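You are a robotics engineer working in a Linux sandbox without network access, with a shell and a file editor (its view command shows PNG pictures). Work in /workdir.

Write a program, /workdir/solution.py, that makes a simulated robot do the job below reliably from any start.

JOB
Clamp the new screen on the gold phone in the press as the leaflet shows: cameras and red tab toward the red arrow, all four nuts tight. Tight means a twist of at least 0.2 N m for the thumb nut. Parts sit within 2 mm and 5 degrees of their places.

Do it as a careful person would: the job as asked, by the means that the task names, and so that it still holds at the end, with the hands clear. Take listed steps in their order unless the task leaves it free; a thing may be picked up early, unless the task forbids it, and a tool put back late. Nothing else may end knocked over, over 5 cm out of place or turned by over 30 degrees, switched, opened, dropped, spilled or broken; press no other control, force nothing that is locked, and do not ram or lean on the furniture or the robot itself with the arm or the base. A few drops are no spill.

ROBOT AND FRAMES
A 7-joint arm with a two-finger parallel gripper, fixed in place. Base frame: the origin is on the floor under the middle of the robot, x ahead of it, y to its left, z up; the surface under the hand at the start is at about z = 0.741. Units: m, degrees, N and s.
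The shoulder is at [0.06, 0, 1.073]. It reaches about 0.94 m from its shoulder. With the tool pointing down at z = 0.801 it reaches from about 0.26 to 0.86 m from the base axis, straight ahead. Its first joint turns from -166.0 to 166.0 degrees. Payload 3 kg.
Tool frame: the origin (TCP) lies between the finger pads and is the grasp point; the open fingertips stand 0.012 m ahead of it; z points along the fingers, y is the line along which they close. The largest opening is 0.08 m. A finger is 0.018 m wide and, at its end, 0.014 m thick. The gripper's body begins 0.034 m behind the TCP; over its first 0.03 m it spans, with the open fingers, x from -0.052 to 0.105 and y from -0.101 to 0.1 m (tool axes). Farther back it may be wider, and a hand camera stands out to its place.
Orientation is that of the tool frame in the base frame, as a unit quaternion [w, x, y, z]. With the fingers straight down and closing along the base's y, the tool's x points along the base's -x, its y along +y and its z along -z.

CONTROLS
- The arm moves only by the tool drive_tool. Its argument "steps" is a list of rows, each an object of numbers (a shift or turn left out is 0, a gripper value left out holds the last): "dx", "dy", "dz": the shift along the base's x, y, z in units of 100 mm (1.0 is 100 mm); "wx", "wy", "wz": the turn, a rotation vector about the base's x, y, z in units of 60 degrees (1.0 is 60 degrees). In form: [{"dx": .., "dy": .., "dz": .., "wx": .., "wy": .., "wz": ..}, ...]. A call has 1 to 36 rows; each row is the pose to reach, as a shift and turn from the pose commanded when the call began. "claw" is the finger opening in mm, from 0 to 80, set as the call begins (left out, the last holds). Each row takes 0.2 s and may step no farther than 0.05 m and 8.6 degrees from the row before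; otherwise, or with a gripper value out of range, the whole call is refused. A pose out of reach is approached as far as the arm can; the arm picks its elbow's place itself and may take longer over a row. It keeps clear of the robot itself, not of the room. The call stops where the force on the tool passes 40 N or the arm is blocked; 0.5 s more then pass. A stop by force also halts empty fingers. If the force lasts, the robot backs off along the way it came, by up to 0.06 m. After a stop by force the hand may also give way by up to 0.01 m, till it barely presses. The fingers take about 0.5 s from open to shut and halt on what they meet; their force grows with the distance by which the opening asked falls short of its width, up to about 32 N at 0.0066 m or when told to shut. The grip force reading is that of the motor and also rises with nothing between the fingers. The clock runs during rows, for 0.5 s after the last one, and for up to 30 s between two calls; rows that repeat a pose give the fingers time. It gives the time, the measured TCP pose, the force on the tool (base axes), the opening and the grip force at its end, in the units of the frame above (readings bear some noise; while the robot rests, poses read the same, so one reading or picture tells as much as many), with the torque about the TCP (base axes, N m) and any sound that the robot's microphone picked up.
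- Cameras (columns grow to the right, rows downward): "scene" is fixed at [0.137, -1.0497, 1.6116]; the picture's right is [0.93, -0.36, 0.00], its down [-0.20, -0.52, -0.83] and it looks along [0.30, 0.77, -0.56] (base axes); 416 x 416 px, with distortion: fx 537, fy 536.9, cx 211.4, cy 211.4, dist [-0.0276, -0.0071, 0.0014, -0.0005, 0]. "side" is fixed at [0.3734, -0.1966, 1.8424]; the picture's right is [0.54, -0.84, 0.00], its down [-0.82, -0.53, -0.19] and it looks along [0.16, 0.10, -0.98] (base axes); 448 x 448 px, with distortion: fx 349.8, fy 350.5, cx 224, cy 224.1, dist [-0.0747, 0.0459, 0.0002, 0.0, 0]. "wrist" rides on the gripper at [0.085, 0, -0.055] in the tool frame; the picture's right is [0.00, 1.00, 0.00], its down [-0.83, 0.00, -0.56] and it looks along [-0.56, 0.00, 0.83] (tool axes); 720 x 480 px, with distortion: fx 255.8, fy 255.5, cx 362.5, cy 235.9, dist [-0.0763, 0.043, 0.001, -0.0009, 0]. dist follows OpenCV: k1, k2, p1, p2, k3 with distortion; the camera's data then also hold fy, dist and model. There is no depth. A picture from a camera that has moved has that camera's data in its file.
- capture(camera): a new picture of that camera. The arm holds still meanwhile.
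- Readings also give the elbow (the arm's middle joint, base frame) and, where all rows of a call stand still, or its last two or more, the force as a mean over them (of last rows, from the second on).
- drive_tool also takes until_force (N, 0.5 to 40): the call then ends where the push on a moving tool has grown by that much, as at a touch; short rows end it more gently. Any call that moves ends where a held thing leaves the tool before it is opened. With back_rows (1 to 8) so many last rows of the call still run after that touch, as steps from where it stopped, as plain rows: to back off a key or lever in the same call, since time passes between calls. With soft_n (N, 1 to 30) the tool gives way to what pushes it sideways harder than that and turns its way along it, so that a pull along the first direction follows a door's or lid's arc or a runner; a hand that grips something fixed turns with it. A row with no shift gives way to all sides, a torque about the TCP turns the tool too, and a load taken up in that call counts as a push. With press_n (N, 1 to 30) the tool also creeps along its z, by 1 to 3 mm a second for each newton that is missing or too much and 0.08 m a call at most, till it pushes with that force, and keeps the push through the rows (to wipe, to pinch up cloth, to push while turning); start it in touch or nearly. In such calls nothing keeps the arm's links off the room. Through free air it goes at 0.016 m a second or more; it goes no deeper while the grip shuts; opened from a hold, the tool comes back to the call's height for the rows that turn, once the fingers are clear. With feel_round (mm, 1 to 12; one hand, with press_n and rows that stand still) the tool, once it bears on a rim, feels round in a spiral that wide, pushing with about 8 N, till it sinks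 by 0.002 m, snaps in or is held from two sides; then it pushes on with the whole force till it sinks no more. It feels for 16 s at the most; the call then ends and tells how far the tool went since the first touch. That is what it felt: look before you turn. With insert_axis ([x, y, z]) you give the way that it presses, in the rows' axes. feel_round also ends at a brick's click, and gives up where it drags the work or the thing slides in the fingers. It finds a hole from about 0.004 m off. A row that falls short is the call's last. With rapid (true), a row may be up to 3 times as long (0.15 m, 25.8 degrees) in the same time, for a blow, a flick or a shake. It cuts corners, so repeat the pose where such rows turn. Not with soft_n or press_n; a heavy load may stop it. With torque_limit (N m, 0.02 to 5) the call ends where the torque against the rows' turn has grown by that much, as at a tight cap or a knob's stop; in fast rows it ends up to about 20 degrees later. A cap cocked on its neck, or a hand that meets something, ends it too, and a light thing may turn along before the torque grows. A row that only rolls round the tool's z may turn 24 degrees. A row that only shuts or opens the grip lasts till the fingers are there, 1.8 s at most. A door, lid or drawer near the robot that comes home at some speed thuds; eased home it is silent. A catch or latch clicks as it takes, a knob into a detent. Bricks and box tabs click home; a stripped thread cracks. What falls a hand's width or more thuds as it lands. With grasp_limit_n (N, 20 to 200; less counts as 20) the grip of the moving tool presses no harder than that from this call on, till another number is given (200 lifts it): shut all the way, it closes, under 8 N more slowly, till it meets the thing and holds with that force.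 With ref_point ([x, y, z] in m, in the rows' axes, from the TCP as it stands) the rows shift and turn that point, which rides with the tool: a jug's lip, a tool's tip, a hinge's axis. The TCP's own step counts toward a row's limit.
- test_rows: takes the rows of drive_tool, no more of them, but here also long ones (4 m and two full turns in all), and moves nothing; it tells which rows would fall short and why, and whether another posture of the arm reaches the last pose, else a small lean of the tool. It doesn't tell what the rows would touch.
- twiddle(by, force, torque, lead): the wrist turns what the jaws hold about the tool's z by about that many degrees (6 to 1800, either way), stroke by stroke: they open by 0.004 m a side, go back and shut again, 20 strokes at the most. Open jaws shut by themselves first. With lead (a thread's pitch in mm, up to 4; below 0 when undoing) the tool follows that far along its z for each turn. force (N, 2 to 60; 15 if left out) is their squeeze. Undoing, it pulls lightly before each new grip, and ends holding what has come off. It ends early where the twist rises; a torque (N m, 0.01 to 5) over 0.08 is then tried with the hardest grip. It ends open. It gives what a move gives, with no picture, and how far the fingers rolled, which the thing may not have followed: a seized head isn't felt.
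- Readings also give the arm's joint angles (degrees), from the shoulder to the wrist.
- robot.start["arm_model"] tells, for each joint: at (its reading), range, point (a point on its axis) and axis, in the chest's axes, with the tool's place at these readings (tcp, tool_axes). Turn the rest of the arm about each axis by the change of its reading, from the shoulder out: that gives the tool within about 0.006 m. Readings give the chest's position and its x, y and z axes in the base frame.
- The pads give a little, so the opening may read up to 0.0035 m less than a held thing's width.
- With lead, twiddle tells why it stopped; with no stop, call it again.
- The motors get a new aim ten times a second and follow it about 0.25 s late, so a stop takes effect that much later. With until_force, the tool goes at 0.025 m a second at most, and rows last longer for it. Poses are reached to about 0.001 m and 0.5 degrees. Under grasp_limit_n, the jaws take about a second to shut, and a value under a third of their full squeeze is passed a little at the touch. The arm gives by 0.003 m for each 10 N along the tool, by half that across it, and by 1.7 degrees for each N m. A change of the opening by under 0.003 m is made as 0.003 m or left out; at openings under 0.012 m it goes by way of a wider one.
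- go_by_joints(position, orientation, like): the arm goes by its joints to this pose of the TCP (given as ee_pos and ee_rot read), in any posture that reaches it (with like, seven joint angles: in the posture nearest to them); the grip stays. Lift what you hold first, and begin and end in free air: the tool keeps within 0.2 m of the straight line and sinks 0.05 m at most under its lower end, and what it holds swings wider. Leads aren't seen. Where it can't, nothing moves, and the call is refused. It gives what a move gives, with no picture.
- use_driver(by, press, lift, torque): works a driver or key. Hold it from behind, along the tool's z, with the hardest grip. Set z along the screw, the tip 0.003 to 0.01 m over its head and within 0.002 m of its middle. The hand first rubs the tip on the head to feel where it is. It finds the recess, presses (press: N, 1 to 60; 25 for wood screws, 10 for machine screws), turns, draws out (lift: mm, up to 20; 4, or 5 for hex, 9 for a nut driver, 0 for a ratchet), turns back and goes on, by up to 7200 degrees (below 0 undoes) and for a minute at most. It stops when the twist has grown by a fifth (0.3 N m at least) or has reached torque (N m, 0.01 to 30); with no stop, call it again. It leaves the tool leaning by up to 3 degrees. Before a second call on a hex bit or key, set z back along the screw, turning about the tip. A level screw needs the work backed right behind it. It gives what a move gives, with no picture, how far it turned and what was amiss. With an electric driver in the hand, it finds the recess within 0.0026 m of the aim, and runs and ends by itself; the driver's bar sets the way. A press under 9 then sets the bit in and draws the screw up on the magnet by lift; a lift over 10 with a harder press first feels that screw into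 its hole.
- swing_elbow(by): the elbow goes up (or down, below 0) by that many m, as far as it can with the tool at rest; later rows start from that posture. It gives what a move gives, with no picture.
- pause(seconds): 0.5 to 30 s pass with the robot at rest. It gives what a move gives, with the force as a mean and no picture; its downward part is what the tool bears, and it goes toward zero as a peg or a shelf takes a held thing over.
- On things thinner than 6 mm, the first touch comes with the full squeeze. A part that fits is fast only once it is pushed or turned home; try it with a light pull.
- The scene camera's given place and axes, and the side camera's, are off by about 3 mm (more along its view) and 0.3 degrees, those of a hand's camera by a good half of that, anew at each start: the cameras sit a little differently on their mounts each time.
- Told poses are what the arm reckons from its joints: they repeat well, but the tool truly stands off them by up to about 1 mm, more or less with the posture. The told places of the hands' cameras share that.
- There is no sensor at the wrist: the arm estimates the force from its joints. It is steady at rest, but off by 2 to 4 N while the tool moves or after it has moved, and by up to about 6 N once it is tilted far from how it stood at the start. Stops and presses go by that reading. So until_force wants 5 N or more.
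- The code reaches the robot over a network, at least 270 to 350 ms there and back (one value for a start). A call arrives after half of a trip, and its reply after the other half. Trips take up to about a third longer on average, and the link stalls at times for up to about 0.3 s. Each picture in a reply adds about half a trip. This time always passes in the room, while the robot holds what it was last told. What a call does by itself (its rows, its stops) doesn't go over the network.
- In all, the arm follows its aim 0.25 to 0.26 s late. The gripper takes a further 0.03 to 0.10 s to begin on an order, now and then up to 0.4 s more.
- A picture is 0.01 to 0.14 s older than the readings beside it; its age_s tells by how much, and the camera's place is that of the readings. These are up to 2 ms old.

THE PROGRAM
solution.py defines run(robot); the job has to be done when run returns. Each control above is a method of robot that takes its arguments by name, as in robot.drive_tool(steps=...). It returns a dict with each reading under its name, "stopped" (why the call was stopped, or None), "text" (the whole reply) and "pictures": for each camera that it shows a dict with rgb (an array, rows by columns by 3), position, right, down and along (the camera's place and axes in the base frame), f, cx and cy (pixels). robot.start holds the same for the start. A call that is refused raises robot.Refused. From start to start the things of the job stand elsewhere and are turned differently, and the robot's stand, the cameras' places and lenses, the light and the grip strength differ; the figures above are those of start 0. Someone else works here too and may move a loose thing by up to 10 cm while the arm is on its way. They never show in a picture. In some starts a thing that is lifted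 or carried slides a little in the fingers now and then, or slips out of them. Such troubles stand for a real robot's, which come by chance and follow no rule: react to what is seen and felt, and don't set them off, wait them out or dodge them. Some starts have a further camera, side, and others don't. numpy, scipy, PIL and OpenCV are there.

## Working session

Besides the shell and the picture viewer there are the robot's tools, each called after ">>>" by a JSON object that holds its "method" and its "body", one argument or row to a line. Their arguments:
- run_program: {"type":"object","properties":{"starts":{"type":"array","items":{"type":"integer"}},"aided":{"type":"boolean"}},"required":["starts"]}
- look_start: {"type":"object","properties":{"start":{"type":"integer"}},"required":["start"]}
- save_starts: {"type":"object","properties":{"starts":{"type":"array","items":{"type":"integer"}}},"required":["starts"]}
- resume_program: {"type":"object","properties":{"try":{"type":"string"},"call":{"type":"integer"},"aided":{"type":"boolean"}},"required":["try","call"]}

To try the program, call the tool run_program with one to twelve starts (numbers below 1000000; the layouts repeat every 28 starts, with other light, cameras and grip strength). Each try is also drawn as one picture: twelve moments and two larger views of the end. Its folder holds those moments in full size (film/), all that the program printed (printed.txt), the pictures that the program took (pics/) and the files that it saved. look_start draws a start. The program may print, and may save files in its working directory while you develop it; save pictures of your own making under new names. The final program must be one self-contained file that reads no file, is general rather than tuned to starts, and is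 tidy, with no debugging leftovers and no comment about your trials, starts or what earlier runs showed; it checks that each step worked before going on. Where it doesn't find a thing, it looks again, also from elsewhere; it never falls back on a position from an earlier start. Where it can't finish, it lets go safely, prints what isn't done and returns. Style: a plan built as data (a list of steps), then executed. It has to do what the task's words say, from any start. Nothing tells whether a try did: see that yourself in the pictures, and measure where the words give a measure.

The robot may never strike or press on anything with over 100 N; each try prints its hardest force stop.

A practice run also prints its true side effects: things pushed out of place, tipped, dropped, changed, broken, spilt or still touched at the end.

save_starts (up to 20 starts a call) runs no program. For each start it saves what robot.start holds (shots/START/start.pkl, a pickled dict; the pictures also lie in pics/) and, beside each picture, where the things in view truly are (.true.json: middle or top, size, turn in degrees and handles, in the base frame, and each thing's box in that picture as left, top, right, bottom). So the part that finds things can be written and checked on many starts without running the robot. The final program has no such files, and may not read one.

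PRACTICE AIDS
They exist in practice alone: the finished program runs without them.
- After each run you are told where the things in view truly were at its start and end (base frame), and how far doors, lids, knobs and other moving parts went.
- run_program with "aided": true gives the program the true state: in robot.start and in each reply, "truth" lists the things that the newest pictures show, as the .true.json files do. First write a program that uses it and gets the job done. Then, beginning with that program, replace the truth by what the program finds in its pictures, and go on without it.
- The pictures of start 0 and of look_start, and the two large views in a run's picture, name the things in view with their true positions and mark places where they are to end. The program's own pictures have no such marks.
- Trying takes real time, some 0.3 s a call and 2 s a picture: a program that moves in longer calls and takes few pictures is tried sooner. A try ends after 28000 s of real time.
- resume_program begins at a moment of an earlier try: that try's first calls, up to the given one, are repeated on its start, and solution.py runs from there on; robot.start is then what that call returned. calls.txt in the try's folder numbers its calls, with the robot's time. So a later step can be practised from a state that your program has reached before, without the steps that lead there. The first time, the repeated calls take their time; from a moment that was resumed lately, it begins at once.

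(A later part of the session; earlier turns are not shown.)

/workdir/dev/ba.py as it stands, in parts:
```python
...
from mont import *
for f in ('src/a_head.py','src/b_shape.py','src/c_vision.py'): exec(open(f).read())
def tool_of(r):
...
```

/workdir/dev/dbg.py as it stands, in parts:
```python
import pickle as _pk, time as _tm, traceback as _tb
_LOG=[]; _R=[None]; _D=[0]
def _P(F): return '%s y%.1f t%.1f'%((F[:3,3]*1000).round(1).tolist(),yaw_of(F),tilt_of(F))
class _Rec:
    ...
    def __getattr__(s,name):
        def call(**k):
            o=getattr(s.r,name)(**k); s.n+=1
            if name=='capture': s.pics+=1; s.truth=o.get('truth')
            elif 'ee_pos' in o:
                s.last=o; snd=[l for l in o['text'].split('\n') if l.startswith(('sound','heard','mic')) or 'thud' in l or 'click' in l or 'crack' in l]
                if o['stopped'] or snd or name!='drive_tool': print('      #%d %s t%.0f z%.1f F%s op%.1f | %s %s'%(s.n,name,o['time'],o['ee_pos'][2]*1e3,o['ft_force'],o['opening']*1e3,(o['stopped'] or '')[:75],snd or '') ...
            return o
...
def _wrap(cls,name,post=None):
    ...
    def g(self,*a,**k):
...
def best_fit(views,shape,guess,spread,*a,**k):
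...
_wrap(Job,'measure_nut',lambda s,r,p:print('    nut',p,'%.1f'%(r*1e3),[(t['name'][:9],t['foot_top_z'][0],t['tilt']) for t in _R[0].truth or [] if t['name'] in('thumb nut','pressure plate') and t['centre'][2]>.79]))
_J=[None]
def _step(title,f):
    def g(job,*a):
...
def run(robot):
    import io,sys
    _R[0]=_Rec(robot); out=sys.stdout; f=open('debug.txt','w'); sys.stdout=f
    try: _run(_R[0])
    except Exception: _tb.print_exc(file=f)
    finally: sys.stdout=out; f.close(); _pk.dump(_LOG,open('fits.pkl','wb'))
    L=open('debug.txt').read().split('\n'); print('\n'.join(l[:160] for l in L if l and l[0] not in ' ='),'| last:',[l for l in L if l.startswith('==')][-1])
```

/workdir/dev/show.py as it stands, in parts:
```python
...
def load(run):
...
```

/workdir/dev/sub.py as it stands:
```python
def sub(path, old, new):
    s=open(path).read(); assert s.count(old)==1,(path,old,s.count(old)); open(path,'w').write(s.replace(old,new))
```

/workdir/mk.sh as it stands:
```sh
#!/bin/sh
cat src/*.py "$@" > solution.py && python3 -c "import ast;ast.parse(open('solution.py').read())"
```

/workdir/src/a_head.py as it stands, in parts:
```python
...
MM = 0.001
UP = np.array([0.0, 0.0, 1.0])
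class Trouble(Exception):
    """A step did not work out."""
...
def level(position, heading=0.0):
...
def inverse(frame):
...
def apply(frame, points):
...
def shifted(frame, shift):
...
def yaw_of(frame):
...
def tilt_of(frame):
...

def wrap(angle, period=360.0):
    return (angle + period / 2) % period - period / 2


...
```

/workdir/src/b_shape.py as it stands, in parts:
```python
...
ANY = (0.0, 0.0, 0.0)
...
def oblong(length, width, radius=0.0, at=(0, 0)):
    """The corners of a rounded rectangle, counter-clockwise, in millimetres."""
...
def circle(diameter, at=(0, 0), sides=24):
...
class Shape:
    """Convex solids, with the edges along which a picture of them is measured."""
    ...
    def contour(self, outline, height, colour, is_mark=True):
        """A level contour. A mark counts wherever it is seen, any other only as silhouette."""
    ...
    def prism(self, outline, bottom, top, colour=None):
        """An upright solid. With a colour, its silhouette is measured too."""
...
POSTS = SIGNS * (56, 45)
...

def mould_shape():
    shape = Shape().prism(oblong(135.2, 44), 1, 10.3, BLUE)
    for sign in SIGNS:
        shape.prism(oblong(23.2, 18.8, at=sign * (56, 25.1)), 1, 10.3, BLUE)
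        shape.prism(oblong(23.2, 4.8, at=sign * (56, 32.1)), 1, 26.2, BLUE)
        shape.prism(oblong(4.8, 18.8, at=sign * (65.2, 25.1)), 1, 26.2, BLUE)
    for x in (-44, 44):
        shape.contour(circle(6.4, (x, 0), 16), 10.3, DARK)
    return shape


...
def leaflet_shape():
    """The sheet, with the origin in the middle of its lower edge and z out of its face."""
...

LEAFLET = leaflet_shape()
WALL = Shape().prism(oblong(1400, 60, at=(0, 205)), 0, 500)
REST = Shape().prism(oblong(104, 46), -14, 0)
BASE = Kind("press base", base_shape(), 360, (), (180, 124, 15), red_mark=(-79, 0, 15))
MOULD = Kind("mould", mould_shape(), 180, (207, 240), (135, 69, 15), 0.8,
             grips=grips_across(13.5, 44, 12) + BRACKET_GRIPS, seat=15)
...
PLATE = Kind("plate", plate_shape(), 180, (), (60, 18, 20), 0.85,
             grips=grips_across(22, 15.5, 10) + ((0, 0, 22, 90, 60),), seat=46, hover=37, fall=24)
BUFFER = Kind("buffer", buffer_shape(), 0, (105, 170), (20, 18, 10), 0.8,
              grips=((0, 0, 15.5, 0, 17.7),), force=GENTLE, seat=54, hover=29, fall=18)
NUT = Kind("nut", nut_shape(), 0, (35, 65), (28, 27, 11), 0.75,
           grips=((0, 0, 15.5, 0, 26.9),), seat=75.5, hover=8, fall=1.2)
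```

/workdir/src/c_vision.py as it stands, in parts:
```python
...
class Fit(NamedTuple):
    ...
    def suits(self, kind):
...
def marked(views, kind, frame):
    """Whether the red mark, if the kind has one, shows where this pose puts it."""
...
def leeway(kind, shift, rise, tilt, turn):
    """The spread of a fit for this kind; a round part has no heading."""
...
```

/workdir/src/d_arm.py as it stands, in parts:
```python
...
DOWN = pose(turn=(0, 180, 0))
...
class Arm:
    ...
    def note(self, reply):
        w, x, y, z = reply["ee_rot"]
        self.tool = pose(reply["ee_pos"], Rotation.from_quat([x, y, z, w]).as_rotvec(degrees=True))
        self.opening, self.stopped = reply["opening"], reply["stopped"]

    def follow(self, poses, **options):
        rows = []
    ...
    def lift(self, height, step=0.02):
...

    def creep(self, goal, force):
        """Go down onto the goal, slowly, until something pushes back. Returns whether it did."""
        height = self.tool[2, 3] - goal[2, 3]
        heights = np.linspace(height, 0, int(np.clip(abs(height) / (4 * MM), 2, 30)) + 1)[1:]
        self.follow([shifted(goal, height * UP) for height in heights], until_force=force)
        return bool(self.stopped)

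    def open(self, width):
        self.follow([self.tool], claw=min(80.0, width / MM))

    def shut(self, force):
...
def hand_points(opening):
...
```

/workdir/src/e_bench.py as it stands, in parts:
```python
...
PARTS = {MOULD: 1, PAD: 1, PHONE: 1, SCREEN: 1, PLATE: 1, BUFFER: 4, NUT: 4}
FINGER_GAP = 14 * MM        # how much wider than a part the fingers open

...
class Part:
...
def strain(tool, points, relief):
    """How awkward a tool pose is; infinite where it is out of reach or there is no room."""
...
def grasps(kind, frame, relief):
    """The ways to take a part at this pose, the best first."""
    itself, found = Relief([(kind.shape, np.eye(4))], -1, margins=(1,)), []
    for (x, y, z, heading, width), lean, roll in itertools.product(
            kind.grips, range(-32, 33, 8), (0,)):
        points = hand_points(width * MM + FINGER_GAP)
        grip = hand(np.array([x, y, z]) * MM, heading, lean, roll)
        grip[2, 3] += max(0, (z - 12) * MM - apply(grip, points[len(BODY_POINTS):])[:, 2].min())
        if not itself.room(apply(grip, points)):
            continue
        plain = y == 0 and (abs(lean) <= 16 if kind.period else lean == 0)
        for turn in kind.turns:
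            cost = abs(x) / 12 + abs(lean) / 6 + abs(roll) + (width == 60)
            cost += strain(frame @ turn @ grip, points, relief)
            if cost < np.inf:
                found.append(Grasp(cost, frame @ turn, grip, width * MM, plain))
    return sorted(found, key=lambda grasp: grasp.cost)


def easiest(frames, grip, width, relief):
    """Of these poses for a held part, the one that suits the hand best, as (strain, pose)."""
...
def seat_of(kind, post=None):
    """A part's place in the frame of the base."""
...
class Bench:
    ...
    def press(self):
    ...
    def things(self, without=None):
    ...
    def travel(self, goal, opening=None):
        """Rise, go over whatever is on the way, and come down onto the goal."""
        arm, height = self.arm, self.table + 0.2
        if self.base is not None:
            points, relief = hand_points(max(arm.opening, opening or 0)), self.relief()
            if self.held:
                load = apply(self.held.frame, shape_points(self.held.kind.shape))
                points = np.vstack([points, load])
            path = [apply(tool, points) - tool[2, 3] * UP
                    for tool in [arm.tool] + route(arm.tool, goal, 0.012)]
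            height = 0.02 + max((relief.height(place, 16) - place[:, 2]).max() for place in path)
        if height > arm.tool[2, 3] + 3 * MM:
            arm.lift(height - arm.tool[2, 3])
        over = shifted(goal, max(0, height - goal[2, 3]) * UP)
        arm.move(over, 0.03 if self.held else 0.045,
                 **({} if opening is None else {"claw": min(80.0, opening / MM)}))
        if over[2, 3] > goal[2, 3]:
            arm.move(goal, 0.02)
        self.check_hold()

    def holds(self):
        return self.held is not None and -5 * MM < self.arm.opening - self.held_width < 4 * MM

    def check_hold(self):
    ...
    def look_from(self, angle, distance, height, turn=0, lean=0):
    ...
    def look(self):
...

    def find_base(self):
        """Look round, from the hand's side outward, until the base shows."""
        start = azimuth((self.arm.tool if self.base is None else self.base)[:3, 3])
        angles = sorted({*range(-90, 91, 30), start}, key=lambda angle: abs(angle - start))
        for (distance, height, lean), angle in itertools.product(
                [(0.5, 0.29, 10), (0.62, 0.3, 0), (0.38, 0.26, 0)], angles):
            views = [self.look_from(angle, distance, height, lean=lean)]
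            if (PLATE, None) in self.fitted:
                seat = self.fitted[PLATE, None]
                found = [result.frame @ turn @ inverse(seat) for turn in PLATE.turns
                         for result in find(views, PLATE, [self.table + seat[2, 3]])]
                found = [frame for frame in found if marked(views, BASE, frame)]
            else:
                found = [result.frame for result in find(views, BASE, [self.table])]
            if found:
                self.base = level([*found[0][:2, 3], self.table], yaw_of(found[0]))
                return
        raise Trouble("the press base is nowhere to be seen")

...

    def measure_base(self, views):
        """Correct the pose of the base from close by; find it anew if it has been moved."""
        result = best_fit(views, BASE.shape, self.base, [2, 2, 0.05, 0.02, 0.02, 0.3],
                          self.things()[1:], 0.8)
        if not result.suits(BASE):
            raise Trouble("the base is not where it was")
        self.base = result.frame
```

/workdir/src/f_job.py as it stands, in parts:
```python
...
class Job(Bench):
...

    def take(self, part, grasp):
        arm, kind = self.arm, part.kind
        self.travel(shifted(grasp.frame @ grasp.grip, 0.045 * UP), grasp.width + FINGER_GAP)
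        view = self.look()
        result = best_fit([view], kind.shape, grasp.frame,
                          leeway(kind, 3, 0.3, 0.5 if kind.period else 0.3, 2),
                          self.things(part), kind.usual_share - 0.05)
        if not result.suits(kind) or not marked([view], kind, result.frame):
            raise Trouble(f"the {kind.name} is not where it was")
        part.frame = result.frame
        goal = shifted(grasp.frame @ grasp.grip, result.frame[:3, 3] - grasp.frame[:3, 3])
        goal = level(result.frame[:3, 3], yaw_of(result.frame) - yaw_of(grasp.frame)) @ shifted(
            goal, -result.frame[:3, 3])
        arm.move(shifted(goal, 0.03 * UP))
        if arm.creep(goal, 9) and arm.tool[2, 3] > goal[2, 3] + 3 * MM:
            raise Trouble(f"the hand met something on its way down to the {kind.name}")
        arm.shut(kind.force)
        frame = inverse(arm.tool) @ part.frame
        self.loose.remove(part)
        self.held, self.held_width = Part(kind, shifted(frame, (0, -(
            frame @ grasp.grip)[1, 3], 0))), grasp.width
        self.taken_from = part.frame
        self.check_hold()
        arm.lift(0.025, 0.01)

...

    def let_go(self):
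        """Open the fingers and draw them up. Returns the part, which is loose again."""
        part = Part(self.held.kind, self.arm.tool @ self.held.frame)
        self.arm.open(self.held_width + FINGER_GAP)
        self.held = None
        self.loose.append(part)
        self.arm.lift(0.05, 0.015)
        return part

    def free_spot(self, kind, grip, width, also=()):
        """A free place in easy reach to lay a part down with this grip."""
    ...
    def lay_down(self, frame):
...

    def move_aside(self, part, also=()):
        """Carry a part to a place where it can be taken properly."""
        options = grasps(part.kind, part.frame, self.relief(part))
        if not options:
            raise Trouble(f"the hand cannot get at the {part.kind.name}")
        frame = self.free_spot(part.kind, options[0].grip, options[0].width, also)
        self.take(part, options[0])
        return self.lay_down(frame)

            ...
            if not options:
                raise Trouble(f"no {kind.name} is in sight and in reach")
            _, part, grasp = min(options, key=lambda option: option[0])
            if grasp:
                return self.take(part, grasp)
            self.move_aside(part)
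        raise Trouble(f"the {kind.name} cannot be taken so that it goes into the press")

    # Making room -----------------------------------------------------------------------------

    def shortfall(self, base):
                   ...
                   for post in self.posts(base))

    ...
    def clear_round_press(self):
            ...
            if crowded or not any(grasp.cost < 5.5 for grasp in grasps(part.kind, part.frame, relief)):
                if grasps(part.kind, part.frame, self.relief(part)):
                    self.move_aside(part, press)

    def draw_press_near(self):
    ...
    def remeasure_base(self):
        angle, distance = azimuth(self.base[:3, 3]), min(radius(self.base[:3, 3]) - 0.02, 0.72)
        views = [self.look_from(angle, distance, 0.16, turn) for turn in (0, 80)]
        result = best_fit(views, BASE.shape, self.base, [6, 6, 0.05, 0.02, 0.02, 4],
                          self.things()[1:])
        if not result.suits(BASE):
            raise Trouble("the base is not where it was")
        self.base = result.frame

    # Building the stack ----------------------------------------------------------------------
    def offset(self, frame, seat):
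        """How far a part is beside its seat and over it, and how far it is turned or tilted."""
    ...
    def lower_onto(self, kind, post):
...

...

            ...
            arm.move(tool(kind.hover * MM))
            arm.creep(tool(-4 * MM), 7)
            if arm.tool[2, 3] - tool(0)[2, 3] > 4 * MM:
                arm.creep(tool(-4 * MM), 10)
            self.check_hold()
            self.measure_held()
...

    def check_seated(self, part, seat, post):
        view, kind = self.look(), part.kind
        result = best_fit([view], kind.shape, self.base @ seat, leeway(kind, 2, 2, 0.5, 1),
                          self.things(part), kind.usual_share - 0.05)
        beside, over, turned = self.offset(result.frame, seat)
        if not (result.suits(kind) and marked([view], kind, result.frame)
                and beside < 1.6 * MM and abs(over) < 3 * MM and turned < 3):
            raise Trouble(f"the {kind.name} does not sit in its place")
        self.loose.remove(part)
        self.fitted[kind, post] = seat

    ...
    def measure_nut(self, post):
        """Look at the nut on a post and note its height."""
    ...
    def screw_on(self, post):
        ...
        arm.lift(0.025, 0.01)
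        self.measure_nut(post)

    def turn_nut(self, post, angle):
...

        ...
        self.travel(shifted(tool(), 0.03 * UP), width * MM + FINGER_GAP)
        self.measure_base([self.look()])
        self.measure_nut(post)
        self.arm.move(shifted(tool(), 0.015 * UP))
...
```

```bash
cd /workdir && python3 - <<'EOF'
exec(open('dev/sub.py').read())
sub('src/b_shape.py','''def mould_shape():''','''def covered_base_shape():
    """The plate hides most of the base, so the posts over it are measured too."""
    shape = Shape().prism(oblong(180, 124, 7.5), 0, 15)
    shape.contour(oblong(180, 124, 7.5), 15, ANY, is_mark=False)
    for post in POSTS:
        shape.prism(circle(5.6, post, 12), 56, 76.3, ANY)
    return shape


def mould_shape():''')
sub('src/b_shape.py','''LEAFLET = leaflet_shape()
''','''COVERED_BASE = covered_base_shape()
LEAFLET = leaflet_shape()
''')
sub('src/e_bench.py','''    def measure_base(self, views):
        """Correct the pose of the base from close by; find it anew if it has been moved."""
        result = best_fit(views, BASE.shape, self.base, [2, 2, 0.05, 0.02, 0.02, 0.3],
                          self.things()[1:], 0.8)
        if not result.suits(BASE):
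''','''    def measure_base(self, views, shift=2, turn=0.3):
        """Correct the pose of the base from close by."""
        shape = COVERED_BASE if (PLATE, None) in self.fitted else BASE.shape
        result = best_fit(views, shape, self.base, [shift, shift, 0.05, 0.02, 0.02, turn],
                          self.things()[1:], 0.8)
        if result.share < 0.55 or result.count < 20:
''')
sub('src/f_job.py','''        views = [self.look_from(angle, distance, 0.16, turn) for turn in (0, 80)]
        result = best_fit(views, BASE.shape, self.base, [6, 6, 0.05, 0.02, 0.02, 4],
                          self.things()[1:])
        if not result.suits(BASE):
            raise Trouble("the base is not where it was")
        self.base = result.frame
''','''        self.measure_base([self.look_from(angle, distance, 0.16, turn) for turn in (0, 80)], 6, 4)
''')
sub('src/e_bench.py','''    def find_base(self):''','''    def look_beside(self, tool, opening):
        """Look at what lies under a tool pose from another side, for its height to show."""
        relief, points = self.relief(), hand_points(opening)
        options = [shifted(tool, apply(level((0, 0, 0), yaw_of(tool @ DOWN)), offset))
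                   for rise in (0.02, 0.05) for offset in ((-0.08, 0, rise), (0, 0.07, rise),
                                                           (0, -0.07, rise))]
        options = [option for option in options if strain(option, points, relief) < 4]
        self.travel((options + [shifted(tool, 0.06 * UP)])[0], opening)
        return self.look()

    def find_base(self):''')
s=open('src/f_job.py').read()
a=s.index('    def take(self'); b=s.index('    def let_go(self')
s=s[:a]+'''    def inspect(self, part, grasp):
        """Go over a part and measure its pose from close by."""
        kind, opening = part.kind, grasp.width + FINGER_GAP
        tool = shifted(grasp.frame @ grasp.grip, 0.045 * UP)
        views = [self.look_beside(tool, opening)]
        self.travel(tool)
        views.append(self.look())
        result = best_fit(views, kind.shape, part.frame, leeway(kind, 3, 1.5, 4, 2),
                          self.things(part), kind.usual_share - 0.05)
        if not result.suits(kind) or not marked(views, kind, result.frame):
            raise Trouble(f"the {kind.name} is not where it was")
        part.frame = result.frame
        if tilt_of(part.frame) < LEVEL:
            part.frame = levelled(part.frame, kind.patch[2] * MM)

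    def take(self, part, grasp):
        arm, kind, goal = self.arm, part.kind, grasp.frame @ grasp.grip
        self.travel(shifted(goal, 0.03 * UP), grasp.width + FINGER_GAP)
        if arm.creep(goal, 9, 3 * MM) and arm.tool[2, 3] > goal[2, 3] + 3 * MM:
            raise Trouble(f"the hand met something on its way down to the {kind.name}")
        arm.shut(kind.force)
        frame = inverse(arm.tool) @ grasp.frame
        self.loose.remove(part)
        self.held = Part(kind, shifted(frame, (0, -(frame @ grasp.grip)[1, 3], 0)))
        self.held_width, self.taken_from = grasp.width, grasp.frame
        self.check_hold()
        arm.lift(0.025, 0.01)

    def measure_held(self):
        """Take a picture and correct the pose of the held part from it."""
        view, kind = self.arm.look(), self.held.kind
        result = best_fit([view], kind.shape, self.arm.tool @ self.held.frame,
                          [4, 2, 3, 1, 4, 1] if kind.period else [2, 0.2, 0.1, 0.1, 1, 0.01],
                          self.press(), kind.usual_share - 0.05)
        if not result.suits(kind):
            raise Trouble(f"the {kind.name} does not sit right in the fingers")
        self.held.frame = inverse(self.arm.tool) @ result.frame
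        view.blockers.append((kind.shape, result.frame))
        return view

'''+s[b:]
a=s.index('    def move_aside(self'); b=s.index('    # Making room')
s=s[:a]+'''    def any_grasp(self, part):
        options = grasps(part.kind, part.frame, self.relief(part))
        if not options:
            raise Trouble(f"the hand cannot get at the {part.kind.name}")
        return options[0]

    def move_aside(self, part, also=()):
        """Carry a part to a place where it can be taken properly."""
        grasp = self.any_grasp(part)
        frame = self.free_spot(part.kind, grasp.grip, grasp.width, also)
        self.take(part, grasp)
        self.lay_down(frame)

    def choose(self, parts, seats):
        """The best of these parts and its grasp, and whether that takes it straight to a seat."""
        options = []
        for part in parts:
            relief = self.relief(part)
            found = grasps(part.kind, part.frame, relief)
            options += [(100 + grasp.cost, part, grasp) for grasp in found[:1]]
            options += [(grasp.cost + easiest(seats, grasp.grip, grasp.width, relief)[0],
                         part, grasp) for grasp in found[:40] if grasp.plain]
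        if not options:
            raise Trouble("the part is not in sight, or the hand cannot get at it")
        cost, part, grasp = min(options, key=lambda option: option[0])
        return part, grasp, cost < 100

    def fetch(self, kind, post):
        """Take a part of this kind in a grip with which it can go into the press."""
        seats = [self.base @ seat_of(kind, post) @ turn for turn in kind.turns]
        for _ in range(3):
            part, grasp, _ = self.choose([part for part in self.loose if part.kind is kind], seats)
            self.inspect(part, grasp)
            _, grasp, direct = self.choose([part], seats)
            if direct:
                return self.take(part, grasp)
            self.move_aside(part)
        raise Trouble(f"the {kind.name} cannot be taken so that it goes into the press")

'''+s[b:]
open('src/f_job.py','w').write(s)
sub('src/f_job.py','''                if grasps(part.kind, part.frame, self.relief(part)):
                    self.move_aside(part, press)''','''                if grasps(part.kind, part.frame, self.relief(part)):
                    self.inspect(part, self.any_grasp(part))
                    self.move_aside(part, press)''')
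sub('src/f_job.py','''            self.check_hold()
            self.measure_held()
            beside''','''            self.check_hold()
            if kind.period:
                self.measure_held()
            beside''')
sub('src/f_job.py','''        self.measure_base([self.look()])
        self.measure_nut(post)''','''        self.measure_nut(post)''')
sub('src/f_job.py','''        result = best_fit([view], kind.shape, self.base @ seat, leeway(kind, 2, 2, 0.5, 1),
                          self.things(part), kind.usual_share - 0.05)
        beside, over, turned = self.offset(result.frame, seat)
        if not (result.suits(kind) and marked([view], kind, result.frame)
                and beside < 1.6 * MM and abs(over) < 3 * MM and turned < 3):
            raise Trouble(f"the {kind.name} does not sit in its place")
''','''        while True:
            result = best_fit(views, kind.shape, self.base @ seat, leeway(kind, 2, 2, 0.5, 1),
                              self.things(part), kind.usual_share - 0.05)
            beside, over, turned = self.offset(result.frame, seat)
            if (result.suits(kind) and marked(views, kind, result.frame)
                    and beside < 1.6 * MM and abs(over) < 2.5 * MM and turned < 3):
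                break
            if len(views) > 1:
                raise Trouble(f"the {kind.name} does not sit in its place")
            views.append(self.look_beside(self.arm.tool, self.arm.opening))
''')
sub('src/f_job.py','view, kind = self.look(), part.kind','views, kind = [self.look()], part.kind')
sub('src/d_arm.py','''    def creep(self, goal, force):''','''    def creep(self, goal, force, step=2 * MM):''')
sub('src/d_arm.py','abs(height) / (4 * MM), 2, 30)','abs(height) / step, 2, 36)')
sub('src/a_head.py','''def wrap(''','''def levelled(frame, height=0.0):
    """The pose made upright about the point at this height on its axis."""
    return level(apply(frame, height * UP) - height * UP, yaw_of(frame))


def wrap(''')
sub('src/e_bench.py','''FINGER_GAP = 14 * MM ''','''LEVEL = 4                   # up to this tilt a part counts as lying flat
FINGER_GAP = 14 * MM ''')
sub('src/e_bench.py','''        plain = y == 0 and (abs(lean) <= 16 if kind.period else lean == 0)
''','''        plain = y == 0 and abs(lean) <= (16 if kind.period else 0) and tilt_of(frame) < LEVEL
''')
sub('dev/dbg.py',"_J=[None]","""_wrap(Job,'inspect',lambda s,r,p,g:print('    seen',_P(p.frame),[(t['foot_top_z'][0],t['tilt']) for t in _R[0].truth or [] if np.linalg.norm(t['centre'][:2]-p.frame[:2,3])<.01 and 'rest' not in t['name']]))
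_J=[None]""")
EOF
./mk.sh dev/dbg.py
```

```text
(no output)
```

>>> {"method": "run_program", "body": {
  "starts": [47],
  "aided": true
}}

```text
start 47: the program ran to its end; ended at 859 s after 445 calls; force stops 1, the hardest at 40 N; side effects: none; picture: runs/017_start47/film.png
truly, at the start (base frame, m): press base middle [0.649, 0.081, 0.78], turned -90.0 degrees; phone mould middle [0.738, 0.275, 0.755], turned -87.0 degrees; opened gold phone middle [0.487, 0.308, 0.76], turned -121.0 degrees; new screen middle [0.611, 0.277, 0.757], turned -79.0 degrees; pressure pad middle [0.593, -0.286, 0.747], turned 21.0 degrees; pressure plate middle [0.698, -0.144, 0.755], turned -84.0 degrees; rubber buffer middle [0.421, 0.206, 0.748], turned 14.0 degrees; rubber buffer middle [0.555, 0.024, 0.75], turned -174.0 degrees; rubber buffer middle [0.381, -0.02, 0.748], turned -147.0 degrees; rubber buffer middle [0.512, 0.096, 0.75], turned -100.0 degrees; thumb nut middle [0.49, -0.034, 0.749], turned 52.0 degrees; thumb nut middle [0.548, 0.166, 0.749], turned 173.0 degrees; thumb nut middle [0.406, -0.16, 0.747], turned 166.0 degrees; thumb nut middle [0.583, -0.057, 0.749], turned 68.0 degrees; screen rest middle [0.611, 0.277, 0.749], turned -79.0 degrees
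truly, at the end (base frame, m): press base middle [0.649, 0.081, 0.78], turned -90.0 degrees; phone mould middle [0.65, 0.081, 0.77], turned -90.0 degrees; opened gold phone middle [0.65, 0.081, 0.771], turned -90.0 degrees; new screen middle [0.65, 0.081, 0.776], turned -90.0 degrees; pressure pad middle [0.65, 0.081, 0.783], turned 91.0 degrees; pressure plate middle [0.65, 0.081, 0.801], turned -90.0 degrees; rubber buffer middle [0.695, 0.138, 0.804], turned -12.0 degrees; rubber buffer middle [0.604, 0.137, 0.804], turned -159.0 degrees; rubber buffer middle [0.695, 0.025, 0.804], turned -147.0 degrees; rubber buffer middle [0.604, 0.025, 0.804], turned -78.0 degrees; thumb nut middle [0.49, -0.034, 0.749], turned 40.0 degrees; thumb nut middle [0.548, 0.166, 0.749], turned 173.0 degrees; thumb nut middle [0.47, -0.129, 0.749], turned 27.0 degrees; thumb nut middle [0.694, 0.025, 0.82], turned 98.0 degrees; green phone middle [0.56, -0.535, 0.81], turned -90.0 degrees; red phone middle [0.612, -0.535, 0.81], turned -90.0 degrees
Trouble with the step 'screw a nut onto post 2': the arm was stopped (stopped in row 4: the held thing left the tool; the commanded pose is now the measured one
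Trouble with the step 'screw a nut onto post 2': the arm was stopped (stopped in row 3: the held thing left the tool; the commanded pose is now the measured one
Trouble with the step 'screw a nut onto post 2': the nut does not sit right in the fingers.
Trouble with the step 'screw a nut onto post 2': the nut does not sit right in the fingers.
Trouble with the step 'screw a nut onto post 2': the nut does not sit right in the fingers.
Not done: screw a nut onto post 2; screw a nut onto post 3; screw a nut onto post 4; tighten the four nuts crosswise; take the hand away. | last: == #422 t813 cpu60 screw a nut onto post 2
```

```bash
cd /workdir && cat > dev/d.sh <<'EOF'
#!/bin/sh
# d.sh run [from] : compact debug log
sed -n "/${2:-.}/,\$p" runs/$1*/debug.txt | sed -e 's/stopped in row \([0-9]*\): the force on the tool changed by as much as was asked.*/touch r\1/' -e 's/drive_tool/dt/' -e 's/-0\.0/0/g' -e 's/0\.0/0/g' -e 's/, /,/g' -e 's/^ *//' -e 's/measure_/m_/' | cut -c1-200
EOF
chmod +x dev/d.sh; dev/d.sh 017 | grep 'seen\|offset\|==\|took\|passed' | sed -n '5,60p' | cut -c1-90; dev/d.sh 017 'nut onto post 1' | head -70
```

```text
== #28 t42 cpu19 clear the room round the press
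seen [554.4,23.3,742.7] y32.2 t0 [(0.742,0)]
took buffer cost 2.0 grip [0,0,15.5] tilt 0 twist -15 r 0.495 op 15.8
== #46 t87 cpu22 bring the press within reach
== #46 t87 cpu22 set the mould on the two pins
seen [737.9,274.8,742.1] y92.9 t0 [(0.742,0)]
took mould cost 7.7 grip [12.0,0,15.5] tilt 16 twist 25 r 0.735 op 43.3
offset 0.3 over 0.6 turn 0.2
offset 0.1 over 0.7 turn 0.1
== #72 t128 cpu23 lay the phone in the mould,cameras toward the arrow
seen [487.9,309.5,755.2] y-121.7 t0 [(0.756,0)]
took phone cost 1.2 grip [0,0,10] tilt 0 twist -23 r 0.528 op 57.3
offset 1.0 over 0.1 turn 0.1
offset 0.8 over -0.5 turn 0.2
== #94 t164 cpu26 lay the screen on the phone,red tab toward the arrow
seen [611.0,277.6,756.4] y-79.3 t0 [(0.756,0)]
took screen cost 1.2 grip [0,0,11.0] tilt 0 twist 29 r 0.617 op 57.1
offset 0.8 over 2.4 turn 0.4
offset 0.6 over 0.2 turn 0.2
== #116 t196 cpu28 lay the pad on the screen
seen [592.9,-285.5,742.2] y20.3 t0 [(0.742,0)]
took pad cost 0.8 grip [0,0,14.0] tilt 0 twist 4 r 0.605 op 55.0
offset 1.0 over -0.6 turn 1.2
offset 0.9 over 0.7 turn 0.7
== #138 t233 cpu30 slide the plate onto the four posts
seen [698.4,-143.8,742.1] y96.1 t0 [(0.742,0)]
took plate cost 0.9 grip [0,0,22.0] tilt 0 twist 64 r 0.655 op 15.8
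offset 0.6 over 0.6 turn 0.1
offset 0.6 over 0.3 turn 0.1
== #161 t269 cpu31 put a buffer on post 1
seen [380.5,-21.1,740.7] y29.5 t0 [(0.74,0)]
took buffer cost 0.8 grip [0,0,15.5] tilt 0 twist 4 r 0.321 op 15.9
offset 0.4 over 21.3 turn 0.1
offset 0.1 over 21.2 turn 0.1
offset 0.2 over 0 turn 0.5
#195 dt t324 z811.9 F[0.1,-0.2,-0.6] op27.1 | stopped in row 1: the force on the tool pass
offset 0.2 over 0.6 turn 0
== #197 t326 cpu35 put a buffer on post 2
seen [493.7,28.8,742.2] y33.9 t0 [(0.742,0)]
took buffer cost 0.8 grip [0,0,15.5] tilt 0 twist -0 r 0.434 op 15.6
offset 0.7 over -0.2 turn 0.3
offset 0.4 over 0.6 turn 0
== #218 t359 cpu37 put a buffer on post 3
seen [420.7,205.4,740.6] y68.1 t0 [(0.74,0)]
took buffer cost 0.8 grip [0,0,15.5] tilt 0 twist -6 r 0.415 op 16.1
offset 0.2 over 0 turn 0.1
offset 0.2 over 0.5 turn 0
== #239 t393 cpu39 put a buffer on post 4
seen [511.1,95.2,742.5] y37.3 t0 [(0.742,0)]
took buffer cost 0.8 grip [0,0,15.5] tilt 0 twist -34 r 0.461 op 16.1
offset 0.6 over 0 turn 0.4
offset 1.0 over 0.9 turn 0
== #261 t426 cpu40 screw a nut onto post 1
seen [582.9,-57.5,742.0] y28.0 t0 [(0.742,0)]
took nut cost 0.8 grip [0,0,15.5] tilt 0 twist 4 r 0.526 op 25.8
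offset 0.4 over 0.3 turn 0.3
== #261 t426 cpu40 screw a nut onto post 1
#266 p73 inspect 0.96 n154 d[0.7,0.3,0.2] r[-0.3,0.8,0]
seen [582.9,-57.5,742.0] y28.0 t0 [(0.742,0)]
took nut cost 0.8 grip [0,0,15.5] tilt 0 twist 4 r 0.526 op 25.8
#275 p74 m_held 1.00 n46 d[0.4,0,0] r[0,-0.3,0]
#275 p74 m_base 0.97 n32 d[-0.6,-0.4,0] r[0,0,-0.1]
#277 p75 m_held 1.00 n46 d[0,0,0] r[0,-0.2,0]
#277 p75 m_base 0.94 n33 d[0.3,0.5,0] r[0,0,-0.1]
#279 dt t454 z832.5 F[1.5,0.3,0.1] op25.8 | touch r5
offset 0.4 over 0.3 turn 0.3
#282 twiddle t524 z829.5 F[0.1,-1.5,0.1] op40.4 |   {'by': 1675.122758678687,'force': 25,'torque': 0.4,'lead': 1.0} 970 [108.4,97.6]
#283 twiddle t574 z827.8 F[-0.2,0.2,-2.6] op39.3 |   {'by': 705.122758678687,'force': 25,'torque': 0.4,'lead': 1.0} 705.0 [109.2,83.4]
#285 p76 m_nut 1.00 n84 d[0.5,0,0] r[0,0,0]
offset 0.5 over 0 turn 0
nut 0 70.3 [('pressure ',0.788,0),('thumb nut',0.812,0)]
== #285 t576 cpu42 screw a nut onto post 2
#291 p78 inspect 0.99 n166 d[-0.4,-1.2,0] r[0.3,-0.6,0]
seen [490.2,-33.3,741.8] y170.2 t0 [(0.742,0)]
#296 dt t596 z782.2 F[-0.4,-1.5,-2.1] op0 | stopped in row 4: the held thing left the tool; the commanded pose is now t 
Trouble with the step 'screw a nut onto post 2': the arm was stopped (stopped in row 4: the held thing left the tool; the commanded pose is now the measured one).
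#302 p80 m_base 0.98 n161 d[0.1,-0.7,0] r[0,0,0.1]
base [649.1,81.0,741.7] y-90.2 t0 short -49.6
== #314 t623 cpu46 screw a nut onto post 2
#319 p88 inspect 0.96 n162 d[-0.4,-0.7,-1.7] r[1.0,-0.6,0]
seen [406.3,-160.5,740] y158.7 t0 [(0.74,0)]
took nut cost 0.8 grip [0,0,15.5] tilt 0 twist 3 r 0.382 op 25.0
#326 dt t646 z853.9 F[-0.8,-1.5,-1.7] op0 | stopped in row 3: the held thing left the tool; the commanded pose is now t ['heard: thud']
Trouble with the step 'screw a nut onto post 2': the arm was stopped (stopped in row 3: the held thing left the tool; the commanded pose is now the measured one).
#332 p90 m_base 0.98 n161 d[0.1,0.2,0] r[0,0,0]
base [649.4,80.9,741.7] y-90.2 t0 short -49.4
== #344 t673 cpu49 screw a nut onto post 2
#349 p98 inspect 0.68 n108 d[0.8,-0.9,-3.8] r[1.8,-0.7,0]
seen [471.2,-127.8,737.9] y163.5 t0 [(0.742,180)]
#352 dt t692 z754.9 F[0.6,-0.7,-2.1] op40.9 | touch r10
took nut cost 0.8 grip [0,0,15.5] tilt 0 twist 1 r 0.430 op 25.3
#358 p99 m_held 0.35 n16 d[0.2,0,0] r[0,0,0]
Trouble with the step 'screw a nut onto post 2': the nut does not sit right in the fingers.
#361 p100 m_held 0.35 n16 d[0.1,0,0] r[0,0.1,0]
#363 dt t714 z754.7 F[0.4,-0.6,1.1] op25.3 | touch r10
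laid [471.3,-127.9,737.9] y28.4 t0
#371 p102 m_base 0.98 n163 d[0.2,0,0] r[0,0,0]
base [649.4,80.7,741.7] y-90.2 t0 short -49.4
== #383 t744 cpu55 screw a nut onto post 2
#388 p110 inspect 0.59 n95 d[0.6,-1.0,-3.8] r[1.4,-1.3,0]
seen [471.6,-128.0,738.0] y162.4 t0 [(0.742,180)]
took nut cost 0.8 grip [0,0,15.5] tilt 0 twist -0 r 0.431 op 25.3
#397 p111 m_held 0.43 n20 d[2.4,0,0] r[0,0,0]
Trouble with the step 'screw a nut onto post 2': the nut does not sit right in the fingers.
#400 p112 m_held 0.50 n23 d[2.4,0,0] r[0,0,0]
#402 dt t783 z756.6 F[0.2,-0.8,-2.1] op25.0 | touch r9
laid [471.0,-128.5,738.0] y27.4 t0
#410 p114 m_base 1.00 n163 d[0.3,0.2,0] r[0,0,0]
base [649.6,80.5,741.7] y-90.2 t0 short -49.2
== #422 t813 cpu60 screw a nut onto post 2
#427 p122 inspect 0.60 n101 d[0,-0.1,-3.7] r[1.7,-1.1,0]
seen [469.3,-129.6,738.0] y162.3 t0 [(0.742,180)]
took nut cost 0.8 grip [0,0,15.5] tilt 0 twist 0 r 0.429 op 25.0
#436 p123 m_held 0.41 n19 d[0.2,0,0] r[0,0,0]
Trouble with the step 'screw a nut onto post 2': the nut does not sit right in the fingers.
#439 p124 m_held 0.37 n17 d[0.1,0,0] r[0,0.1,0]
#441 dt t853 z754.2 F[-0.9,-1.0,-0.2] op25.0 | touch r9
laid [469.0,-129.8,738.0] y27.6 t0
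Not done: screw a nut onto post 2; screw a nut onto post 3; screw a nut onto post 4; tighten the four nuts crosswise; take the hand away.
```

```bash
cd /workdir && dev/d.sh 017 'buffer on post 1' | head -32 | cut -c1-150; grep 'passed its' runs/017*/debug.txt; ls runs/017_start47/film; grep -c . runs/017_start47/calls.txt
```

```text
== #161 t269 cpu31 put a buffer on post 1
#166 p49 inspect 1.00 n200 d[0.3,0,-1.0] r[0,-0.6,0]
seen [380.5,-21.1,740.7] y29.5 t0 [(0.74,0)]
took buffer cost 0.8 grip [0,0,15.5] tilt 0 twist 4 r 0.321 op 15.9
#175 p50 m_held 0.93 n37 d[0.4,0.1,0] r[0,0,0]
#175 p50 m_base 0.72 n91 d[0.3,-0.8,0] r[0,0,0.5]
#177 p51 m_held 0.97 n39 d[0,0.1,0] r[0,0,0]
#177 p51 m_base 0.73 n93 d[0.3,0.5,0] r[0,0,0]
#179 dt t300 z832.8 F[-0.3,0.5,1.5] op15.9 | touch r6
#180 dt t302 z832.7 F[0.9,0.2,-0.9] op15.9 | touch r4
offset 0.4 over 21.3 turn 0.1
#182 p52 m_held 0.97 n39 d[0,0,0] r[0,0,0]
#182 p52 m_base 0.86 n109 d[-0.2,-0.5,0] r[0,0,0]
#184 p53 m_held 0.92 n36 d[0,0,0] r[0,0,0]
#184 p53 m_base 0.82 n105 d[0,0.3,0] r[0,0,0]
#186 dt t309 z832.7 F[1.1,0,0.9] op15.9 | touch r7
#187 dt t311 z832.6 F[1.5,0.9,0.8] op15.9 | touch r3
offset 0.1 over 21.2 turn 0.1
#189 p54 m_held 0.87 n34 d[0,0,0] r[0,0.1,0]
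#189 p54 m_base 0.80 n102 d[0.2,-0.4,0] r[0,0,0]
#191 p55 m_held 0.95 n37 d[0,0,0] r[0,0,0]
#191 p55 m_base 0.78 n100 d[0,0.2,0] r[0,0,0]
#193 dt t319 z833.9 F[-0.1,0.1,-0.5] op15.9 | touch r6
offset 0.2 over 0 turn 0.5
#195 dt t324 z811.9 F[0.1,-0.2,-0.6] op27.1 | stopped in row 1: the force on the tool passed its limit at 40 N (the readi 
#197 p56 check_seated 1.00 n73 d[-0.2,-0.1,0.6] r[0,0,0]
offset 0.2 over 0.6 turn 0
== #197 t326 cpu35 put a buffer on post 2
#202 p58 inspect 0.94 n189 d[0.3,-0.1,0.4] r[-0.1,-0.8,0]
seen [493.7,28.8,742.2] y33.9 t0 [(0.742,0)]
took buffer cost 0.8 grip [0,0,15.5] tilt 0 twist -0 r 0.434 op 15.6
#211 p59 m_held 0.92 n36 d[0.3,0,0] r[0,0.2,0]
      #195 drive_tool t324 z811.9 F[0.1, -0.2, -0.6] op27.1 | stopped in row 1: the force on the tool passed its limit at 40 N (the readi 
00_0s.png
01_24s.png
02_74s.png
03_100s.png
04_133s.png
05_188s.png
06_238s.png
07_329s.png
08_407s.png
09_574s.png
10_792s.png
11_859s.png
445
```

View /workdir/runs/017_start47/film.png

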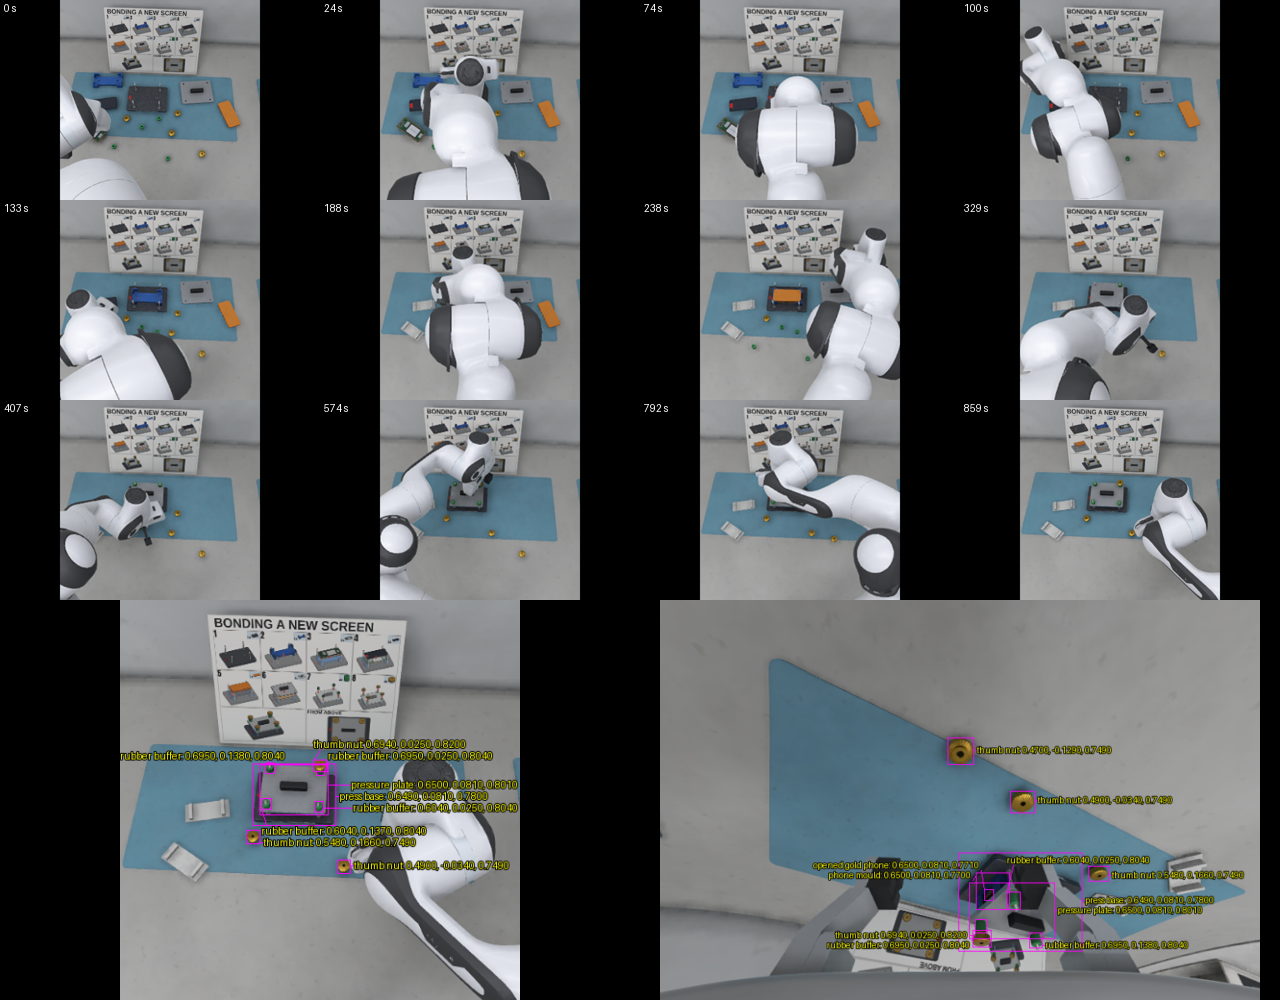

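```bash
cd /workdir && python3 - <<'EOF'
exec(open('dev/sub.py').read())
sub('src/d_arm.py','''        self.opening, self.stopped = reply["opening"], reply["stopped"]
''','''        self.opening, self.stopped = reply["opening"], reply["stopped"]
        self.swivel = reply["joint angles"][2]
''')
sub('src/d_arm.py','''    def open(self, width):''','''    def feel_in(self, force):
        """Feel round for the way in, from a touch on a rim, and push on."""
        self.follow([self.tool] * 3, press_n=force, feel_round=3, insert_axis=[0, 0, -1])

    def raise_elbow(self):
        """The elbow drifts sideways as the hand turns; upright it is clear of everything."""
        if abs(self.swivel) > 30:
            self.note(self.robot.swing_elbow(by=0.3))

    def open(self, width):''')
sub('src/e_bench.py','''        over = shifted(goal,''','''        arm.raise_elbow()
        over = shifted(goal,''')
sub('src/f_job.py','''            arm.creep(tool(-4 * MM), 7)
            if arm.tool[2, 3] - tool(0)[2, 3] > 4 * MM:
                arm.creep(tool(-4 * MM), 10)
''','''            arm.creep(tool(-8 * MM), 7)
            if arm.tool[2, 3] - tool(0)[2, 3] > kind.fall * MM and kind in (MOULD, PLATE, BUFFER):
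                arm.feel_in(9)
''')
sub('dev/dbg.py',"""                if o['stopped'] or snd or name!='drive_tool':""","""                _JL.append((s.n,name,o['time'],o['ee_pos'],o['joint angles'],o['opening'],o['grip_force']))
                if 'feel_round' in k: print('      feel:',[l for l in o['text'].split('\\n') if 'fe' in l or 'sank' in l])
                if o['stopped'] or snd or name!='drive_tool':""")
sub('dev/dbg.py',"_LOG=[];","_LOG=[]; _JL=[];")
sub('dev/dbg.py',"_pk.dump(_LOG,open('fits.pkl','wb'))","_pk.dump(_LOG,open('fits.pkl','wb')); _pk.dump(_JL,open('joints.pkl','wb'))")
sub('dev/dbg.py',"*([k,o.get('fingers rolled'),o['joint angles'][2::4]] if name=='twiddle' else [])","*([round(k['by']),o.get('fingers rolled'),o['joint angles'][2::4]] if name in('twiddle','swing_elbow') else [])")
EOF
cat > dev/x1.py <<'EOF'
import dataclasses
def trial(job,i,force,dz):
    nuts=[p for p in job.loose if p.kind is NUT]; part=nuts[0]
    job.inspect(part,job.any_grasp(part)); g=job.any_grasp(part); g=g._replace(grip=shifted(g.grip,dz*MM*UP))
    object.__setattr__(NUT,'force',force); job.take(part,g); job.arm.lift(.09); job.measure_held()
    print('RES',i,force,dz,job.arm.opening,_R[0].last['grip_force']); job.lay_down(job.taken_from)
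PLAN=PLAN[:4]+[('trial %d'%i,trial,i,f,dz) for i,(f,dz) in enumerate([(200,0)]*8+[(20,0)]*4+[(200,-2)]*4)]
EOF
./mk.sh dev/x1.py dev/dbg.py
```

```text
(no output)
```

>>> {"method": "run_program", "body": {
  "starts": [47],
  "aided": true
}}

```text
start 47: the program ran to its end; ended at 517 s after 336 calls; force stops 0; side effects: none; picture: runs/018_start47/film.png
truly, at the start (base frame, m): press base middle [0.649, 0.081, 0.78], turned -90.0 degrees; phone mould middle [0.738, 0.275, 0.755], turned -87.0 degrees; opened gold phone middle [0.487, 0.308, 0.76], turned -121.0 degrees; new screen middle [0.611, 0.277, 0.757], turned -79.0 degrees; pressure pad middle [0.593, -0.286, 0.747], turned 21.0 degrees; pressure plate middle [0.698, -0.144, 0.755], turned -84.0 degrees; rubber buffer middle [0.421, 0.206, 0.748], turned 14.0 degrees; rubber buffer middle [0.555, 0.024, 0.75], turned -174.0 degrees; rubber buffer middle [0.381, -0.02, 0.748], turned -147.0 degrees; rubber buffer middle [0.512, 0.096, 0.75], turned -100.0 degrees; thumb nut middle [0.49, -0.034, 0.749], turned 52.0 degrees; thumb nut middle [0.548, 0.166, 0.749], turned 173.0 degrees; thumb nut middle [0.406, -0.16, 0.747], turned 166.0 degrees; thumb nut middle [0.583, -0.057, 0.749], turned 68.0 degrees; screen rest middle [0.611, 0.277, 0.749], turned -79.0 degrees
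truly, at the end (base frame, m): press base middle [0.649, 0.081, 0.78], turned -90.0 degrees; phone mould middle [0.738, 0.275, 0.755], turned -87.0 degrees; opened gold phone middle [0.487, 0.308, 0.76], turned -121.0 degrees; new screen middle [0.611, 0.277, 0.757], turned -79.0 degrees; pressure pad middle [0.593, -0.286, 0.747], turned 21.0 degrees; pressure plate middle [0.698, -0.144, 0.755], turned -84.0 degrees; rubber buffer middle [0.421, 0.206, 0.748], turned 14.0 degrees; rubber buffer middle [0.555, 0.024, 0.75], turned -174.0 degrees; rubber buffer middle [0.381, -0.02, 0.748], turned -147.0 degrees; rubber buffer middle [0.512, 0.096, 0.75], turned -100.0 degrees; thumb nut middle [0.488, -0.033, 0.749], turned 49.0 degrees; thumb nut middle [0.548, 0.165, 0.749], turned 172.0 degrees; thumb nut middle [0.405, -0.161, 0.747], turned 169.0 degrees; thumb nut middle [0.581, -0.058, 0.749], turned 69.0 degrees; screen rest middle [0.611, 0.277, 0.749], turned -79.0 degrees; leaflet middle [0.892, 0.065, 0.873], turned -90.0 degrees
RES 0 200 0 0.025 43.8
RES 1 200 0 0.0253 44.1
RES 2 200 0 0.0258 43.5
RES 3 200 0 0.026 44.1
RES 4 200 0 0.025 43.4
RES 5 200 0 0.0253 44.3
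RES 6 200 0 0.0256 43.9
RES 7 200 0 0.026 43.4
RES 8 20 0 0.0255 16.6
Trouble with the step 'trial 8': the arm was stopped (stopped in row 4: the held thing left the tool; the commanded pose is now the measured one).
RES 8 20 0 0.0253 16.8
RES 9 20 0 0.0266 18.0
RES 10 20 0 0.0266 16.8
RES 11 20 0 0.0266 17.5
RES 12 200 -2 0.0252 43.9
RES 13 200 -2 0.0261 43.8
RES 14 200 -2 0.0261 43.7
RES 15 200 -2 0.026 44.1
The screen is clamped on the phone, and all four nuts are tight. | last: == #319 t491 cpu27 trial 15
```

```bash
cd /workdir && dev/d.sh 018 'trial 8' | head -12; python3 - <<'EOF'
import pickle
J=pickle.load(open('runs/018_start47/joints.pkl','rb'))
print([(j[0],round(j[4][2]),round(j[4][6])) for j in J[::8]])
i=[k for k,j in enumerate(J) if j[5]<.003][0]
for j in J[i-7:i+2]: print(j[:4],j[5:])
EOF
```

```text
== #169 t255 cpu12 trial 8
#173 p48 inspect 0.99 n161 d[-0.5,-0.2,-0.1] r[0.2,1.0,0]
seen [405.6,-161.4,739.5] y24.3 t0 [(0.74,0)]
took nut cost 0.8 grip [0,0,15.5] tilt 0 twist 5 r 0.380 op 25.5
#180 p49 m_held 0.93 n43 d[0.3,0,0] r[0,-0.5,0]
RES 8 20 0 0255 16.6
#181 dt t274 z785.0 F[1.7,0.3,-0.1] op17.7 | stopped in row 4: the held thing left the tool; the commanded pose is now t 
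Trouble with the step 'trial 8': the arm was stopped (stopped in row 4: the held thing left the tool; the commanded pose is now the measured one).
#187 p51 m_base 0.99 n539 d[0,-0.2,0] r[0,0,0]
base [649.3,81.1,741.0] y-89.8 t0 short -50.2
== #199 t301 cpu21 trial 8
#204 p59 inspect 0.97 n156 d[1.0,1.2,-0.9] r[1.6,-0.2,0]
[(1, -4, 1), (17, 10, -4), (32, -11, -57), (43, -7, -61), (53, -3, -55), (63, -6, -52), (73, -3, -3), (83, -4, -59), (94, -4, -52), (105, -7, -58), (115, -3, -59), (125, -3, -52), (136, -2, -3), (147, -1, -3), (157, -1, -51), (167, -1, -50), (177, 0, -57), (188, 27, -12), (203, 5, -46), (214, 3, -44), (224, 6, -28), (234, 12, -31), (244, 16, -47), (256, 8, 21), (266, 7, 22), (276, 1, -47), (286, 10, -46), (297, 8, -30), (308, 10, -44), (318, 8, -42), (328, 6, 20)]Traceback (most recent call last):
  File "<stdin>", line 4, in <module>
IndexError: list index out of range
```

```bash
cd /workdir && ./mk.sh dev/dbg.py
```

```text
(no output)
```

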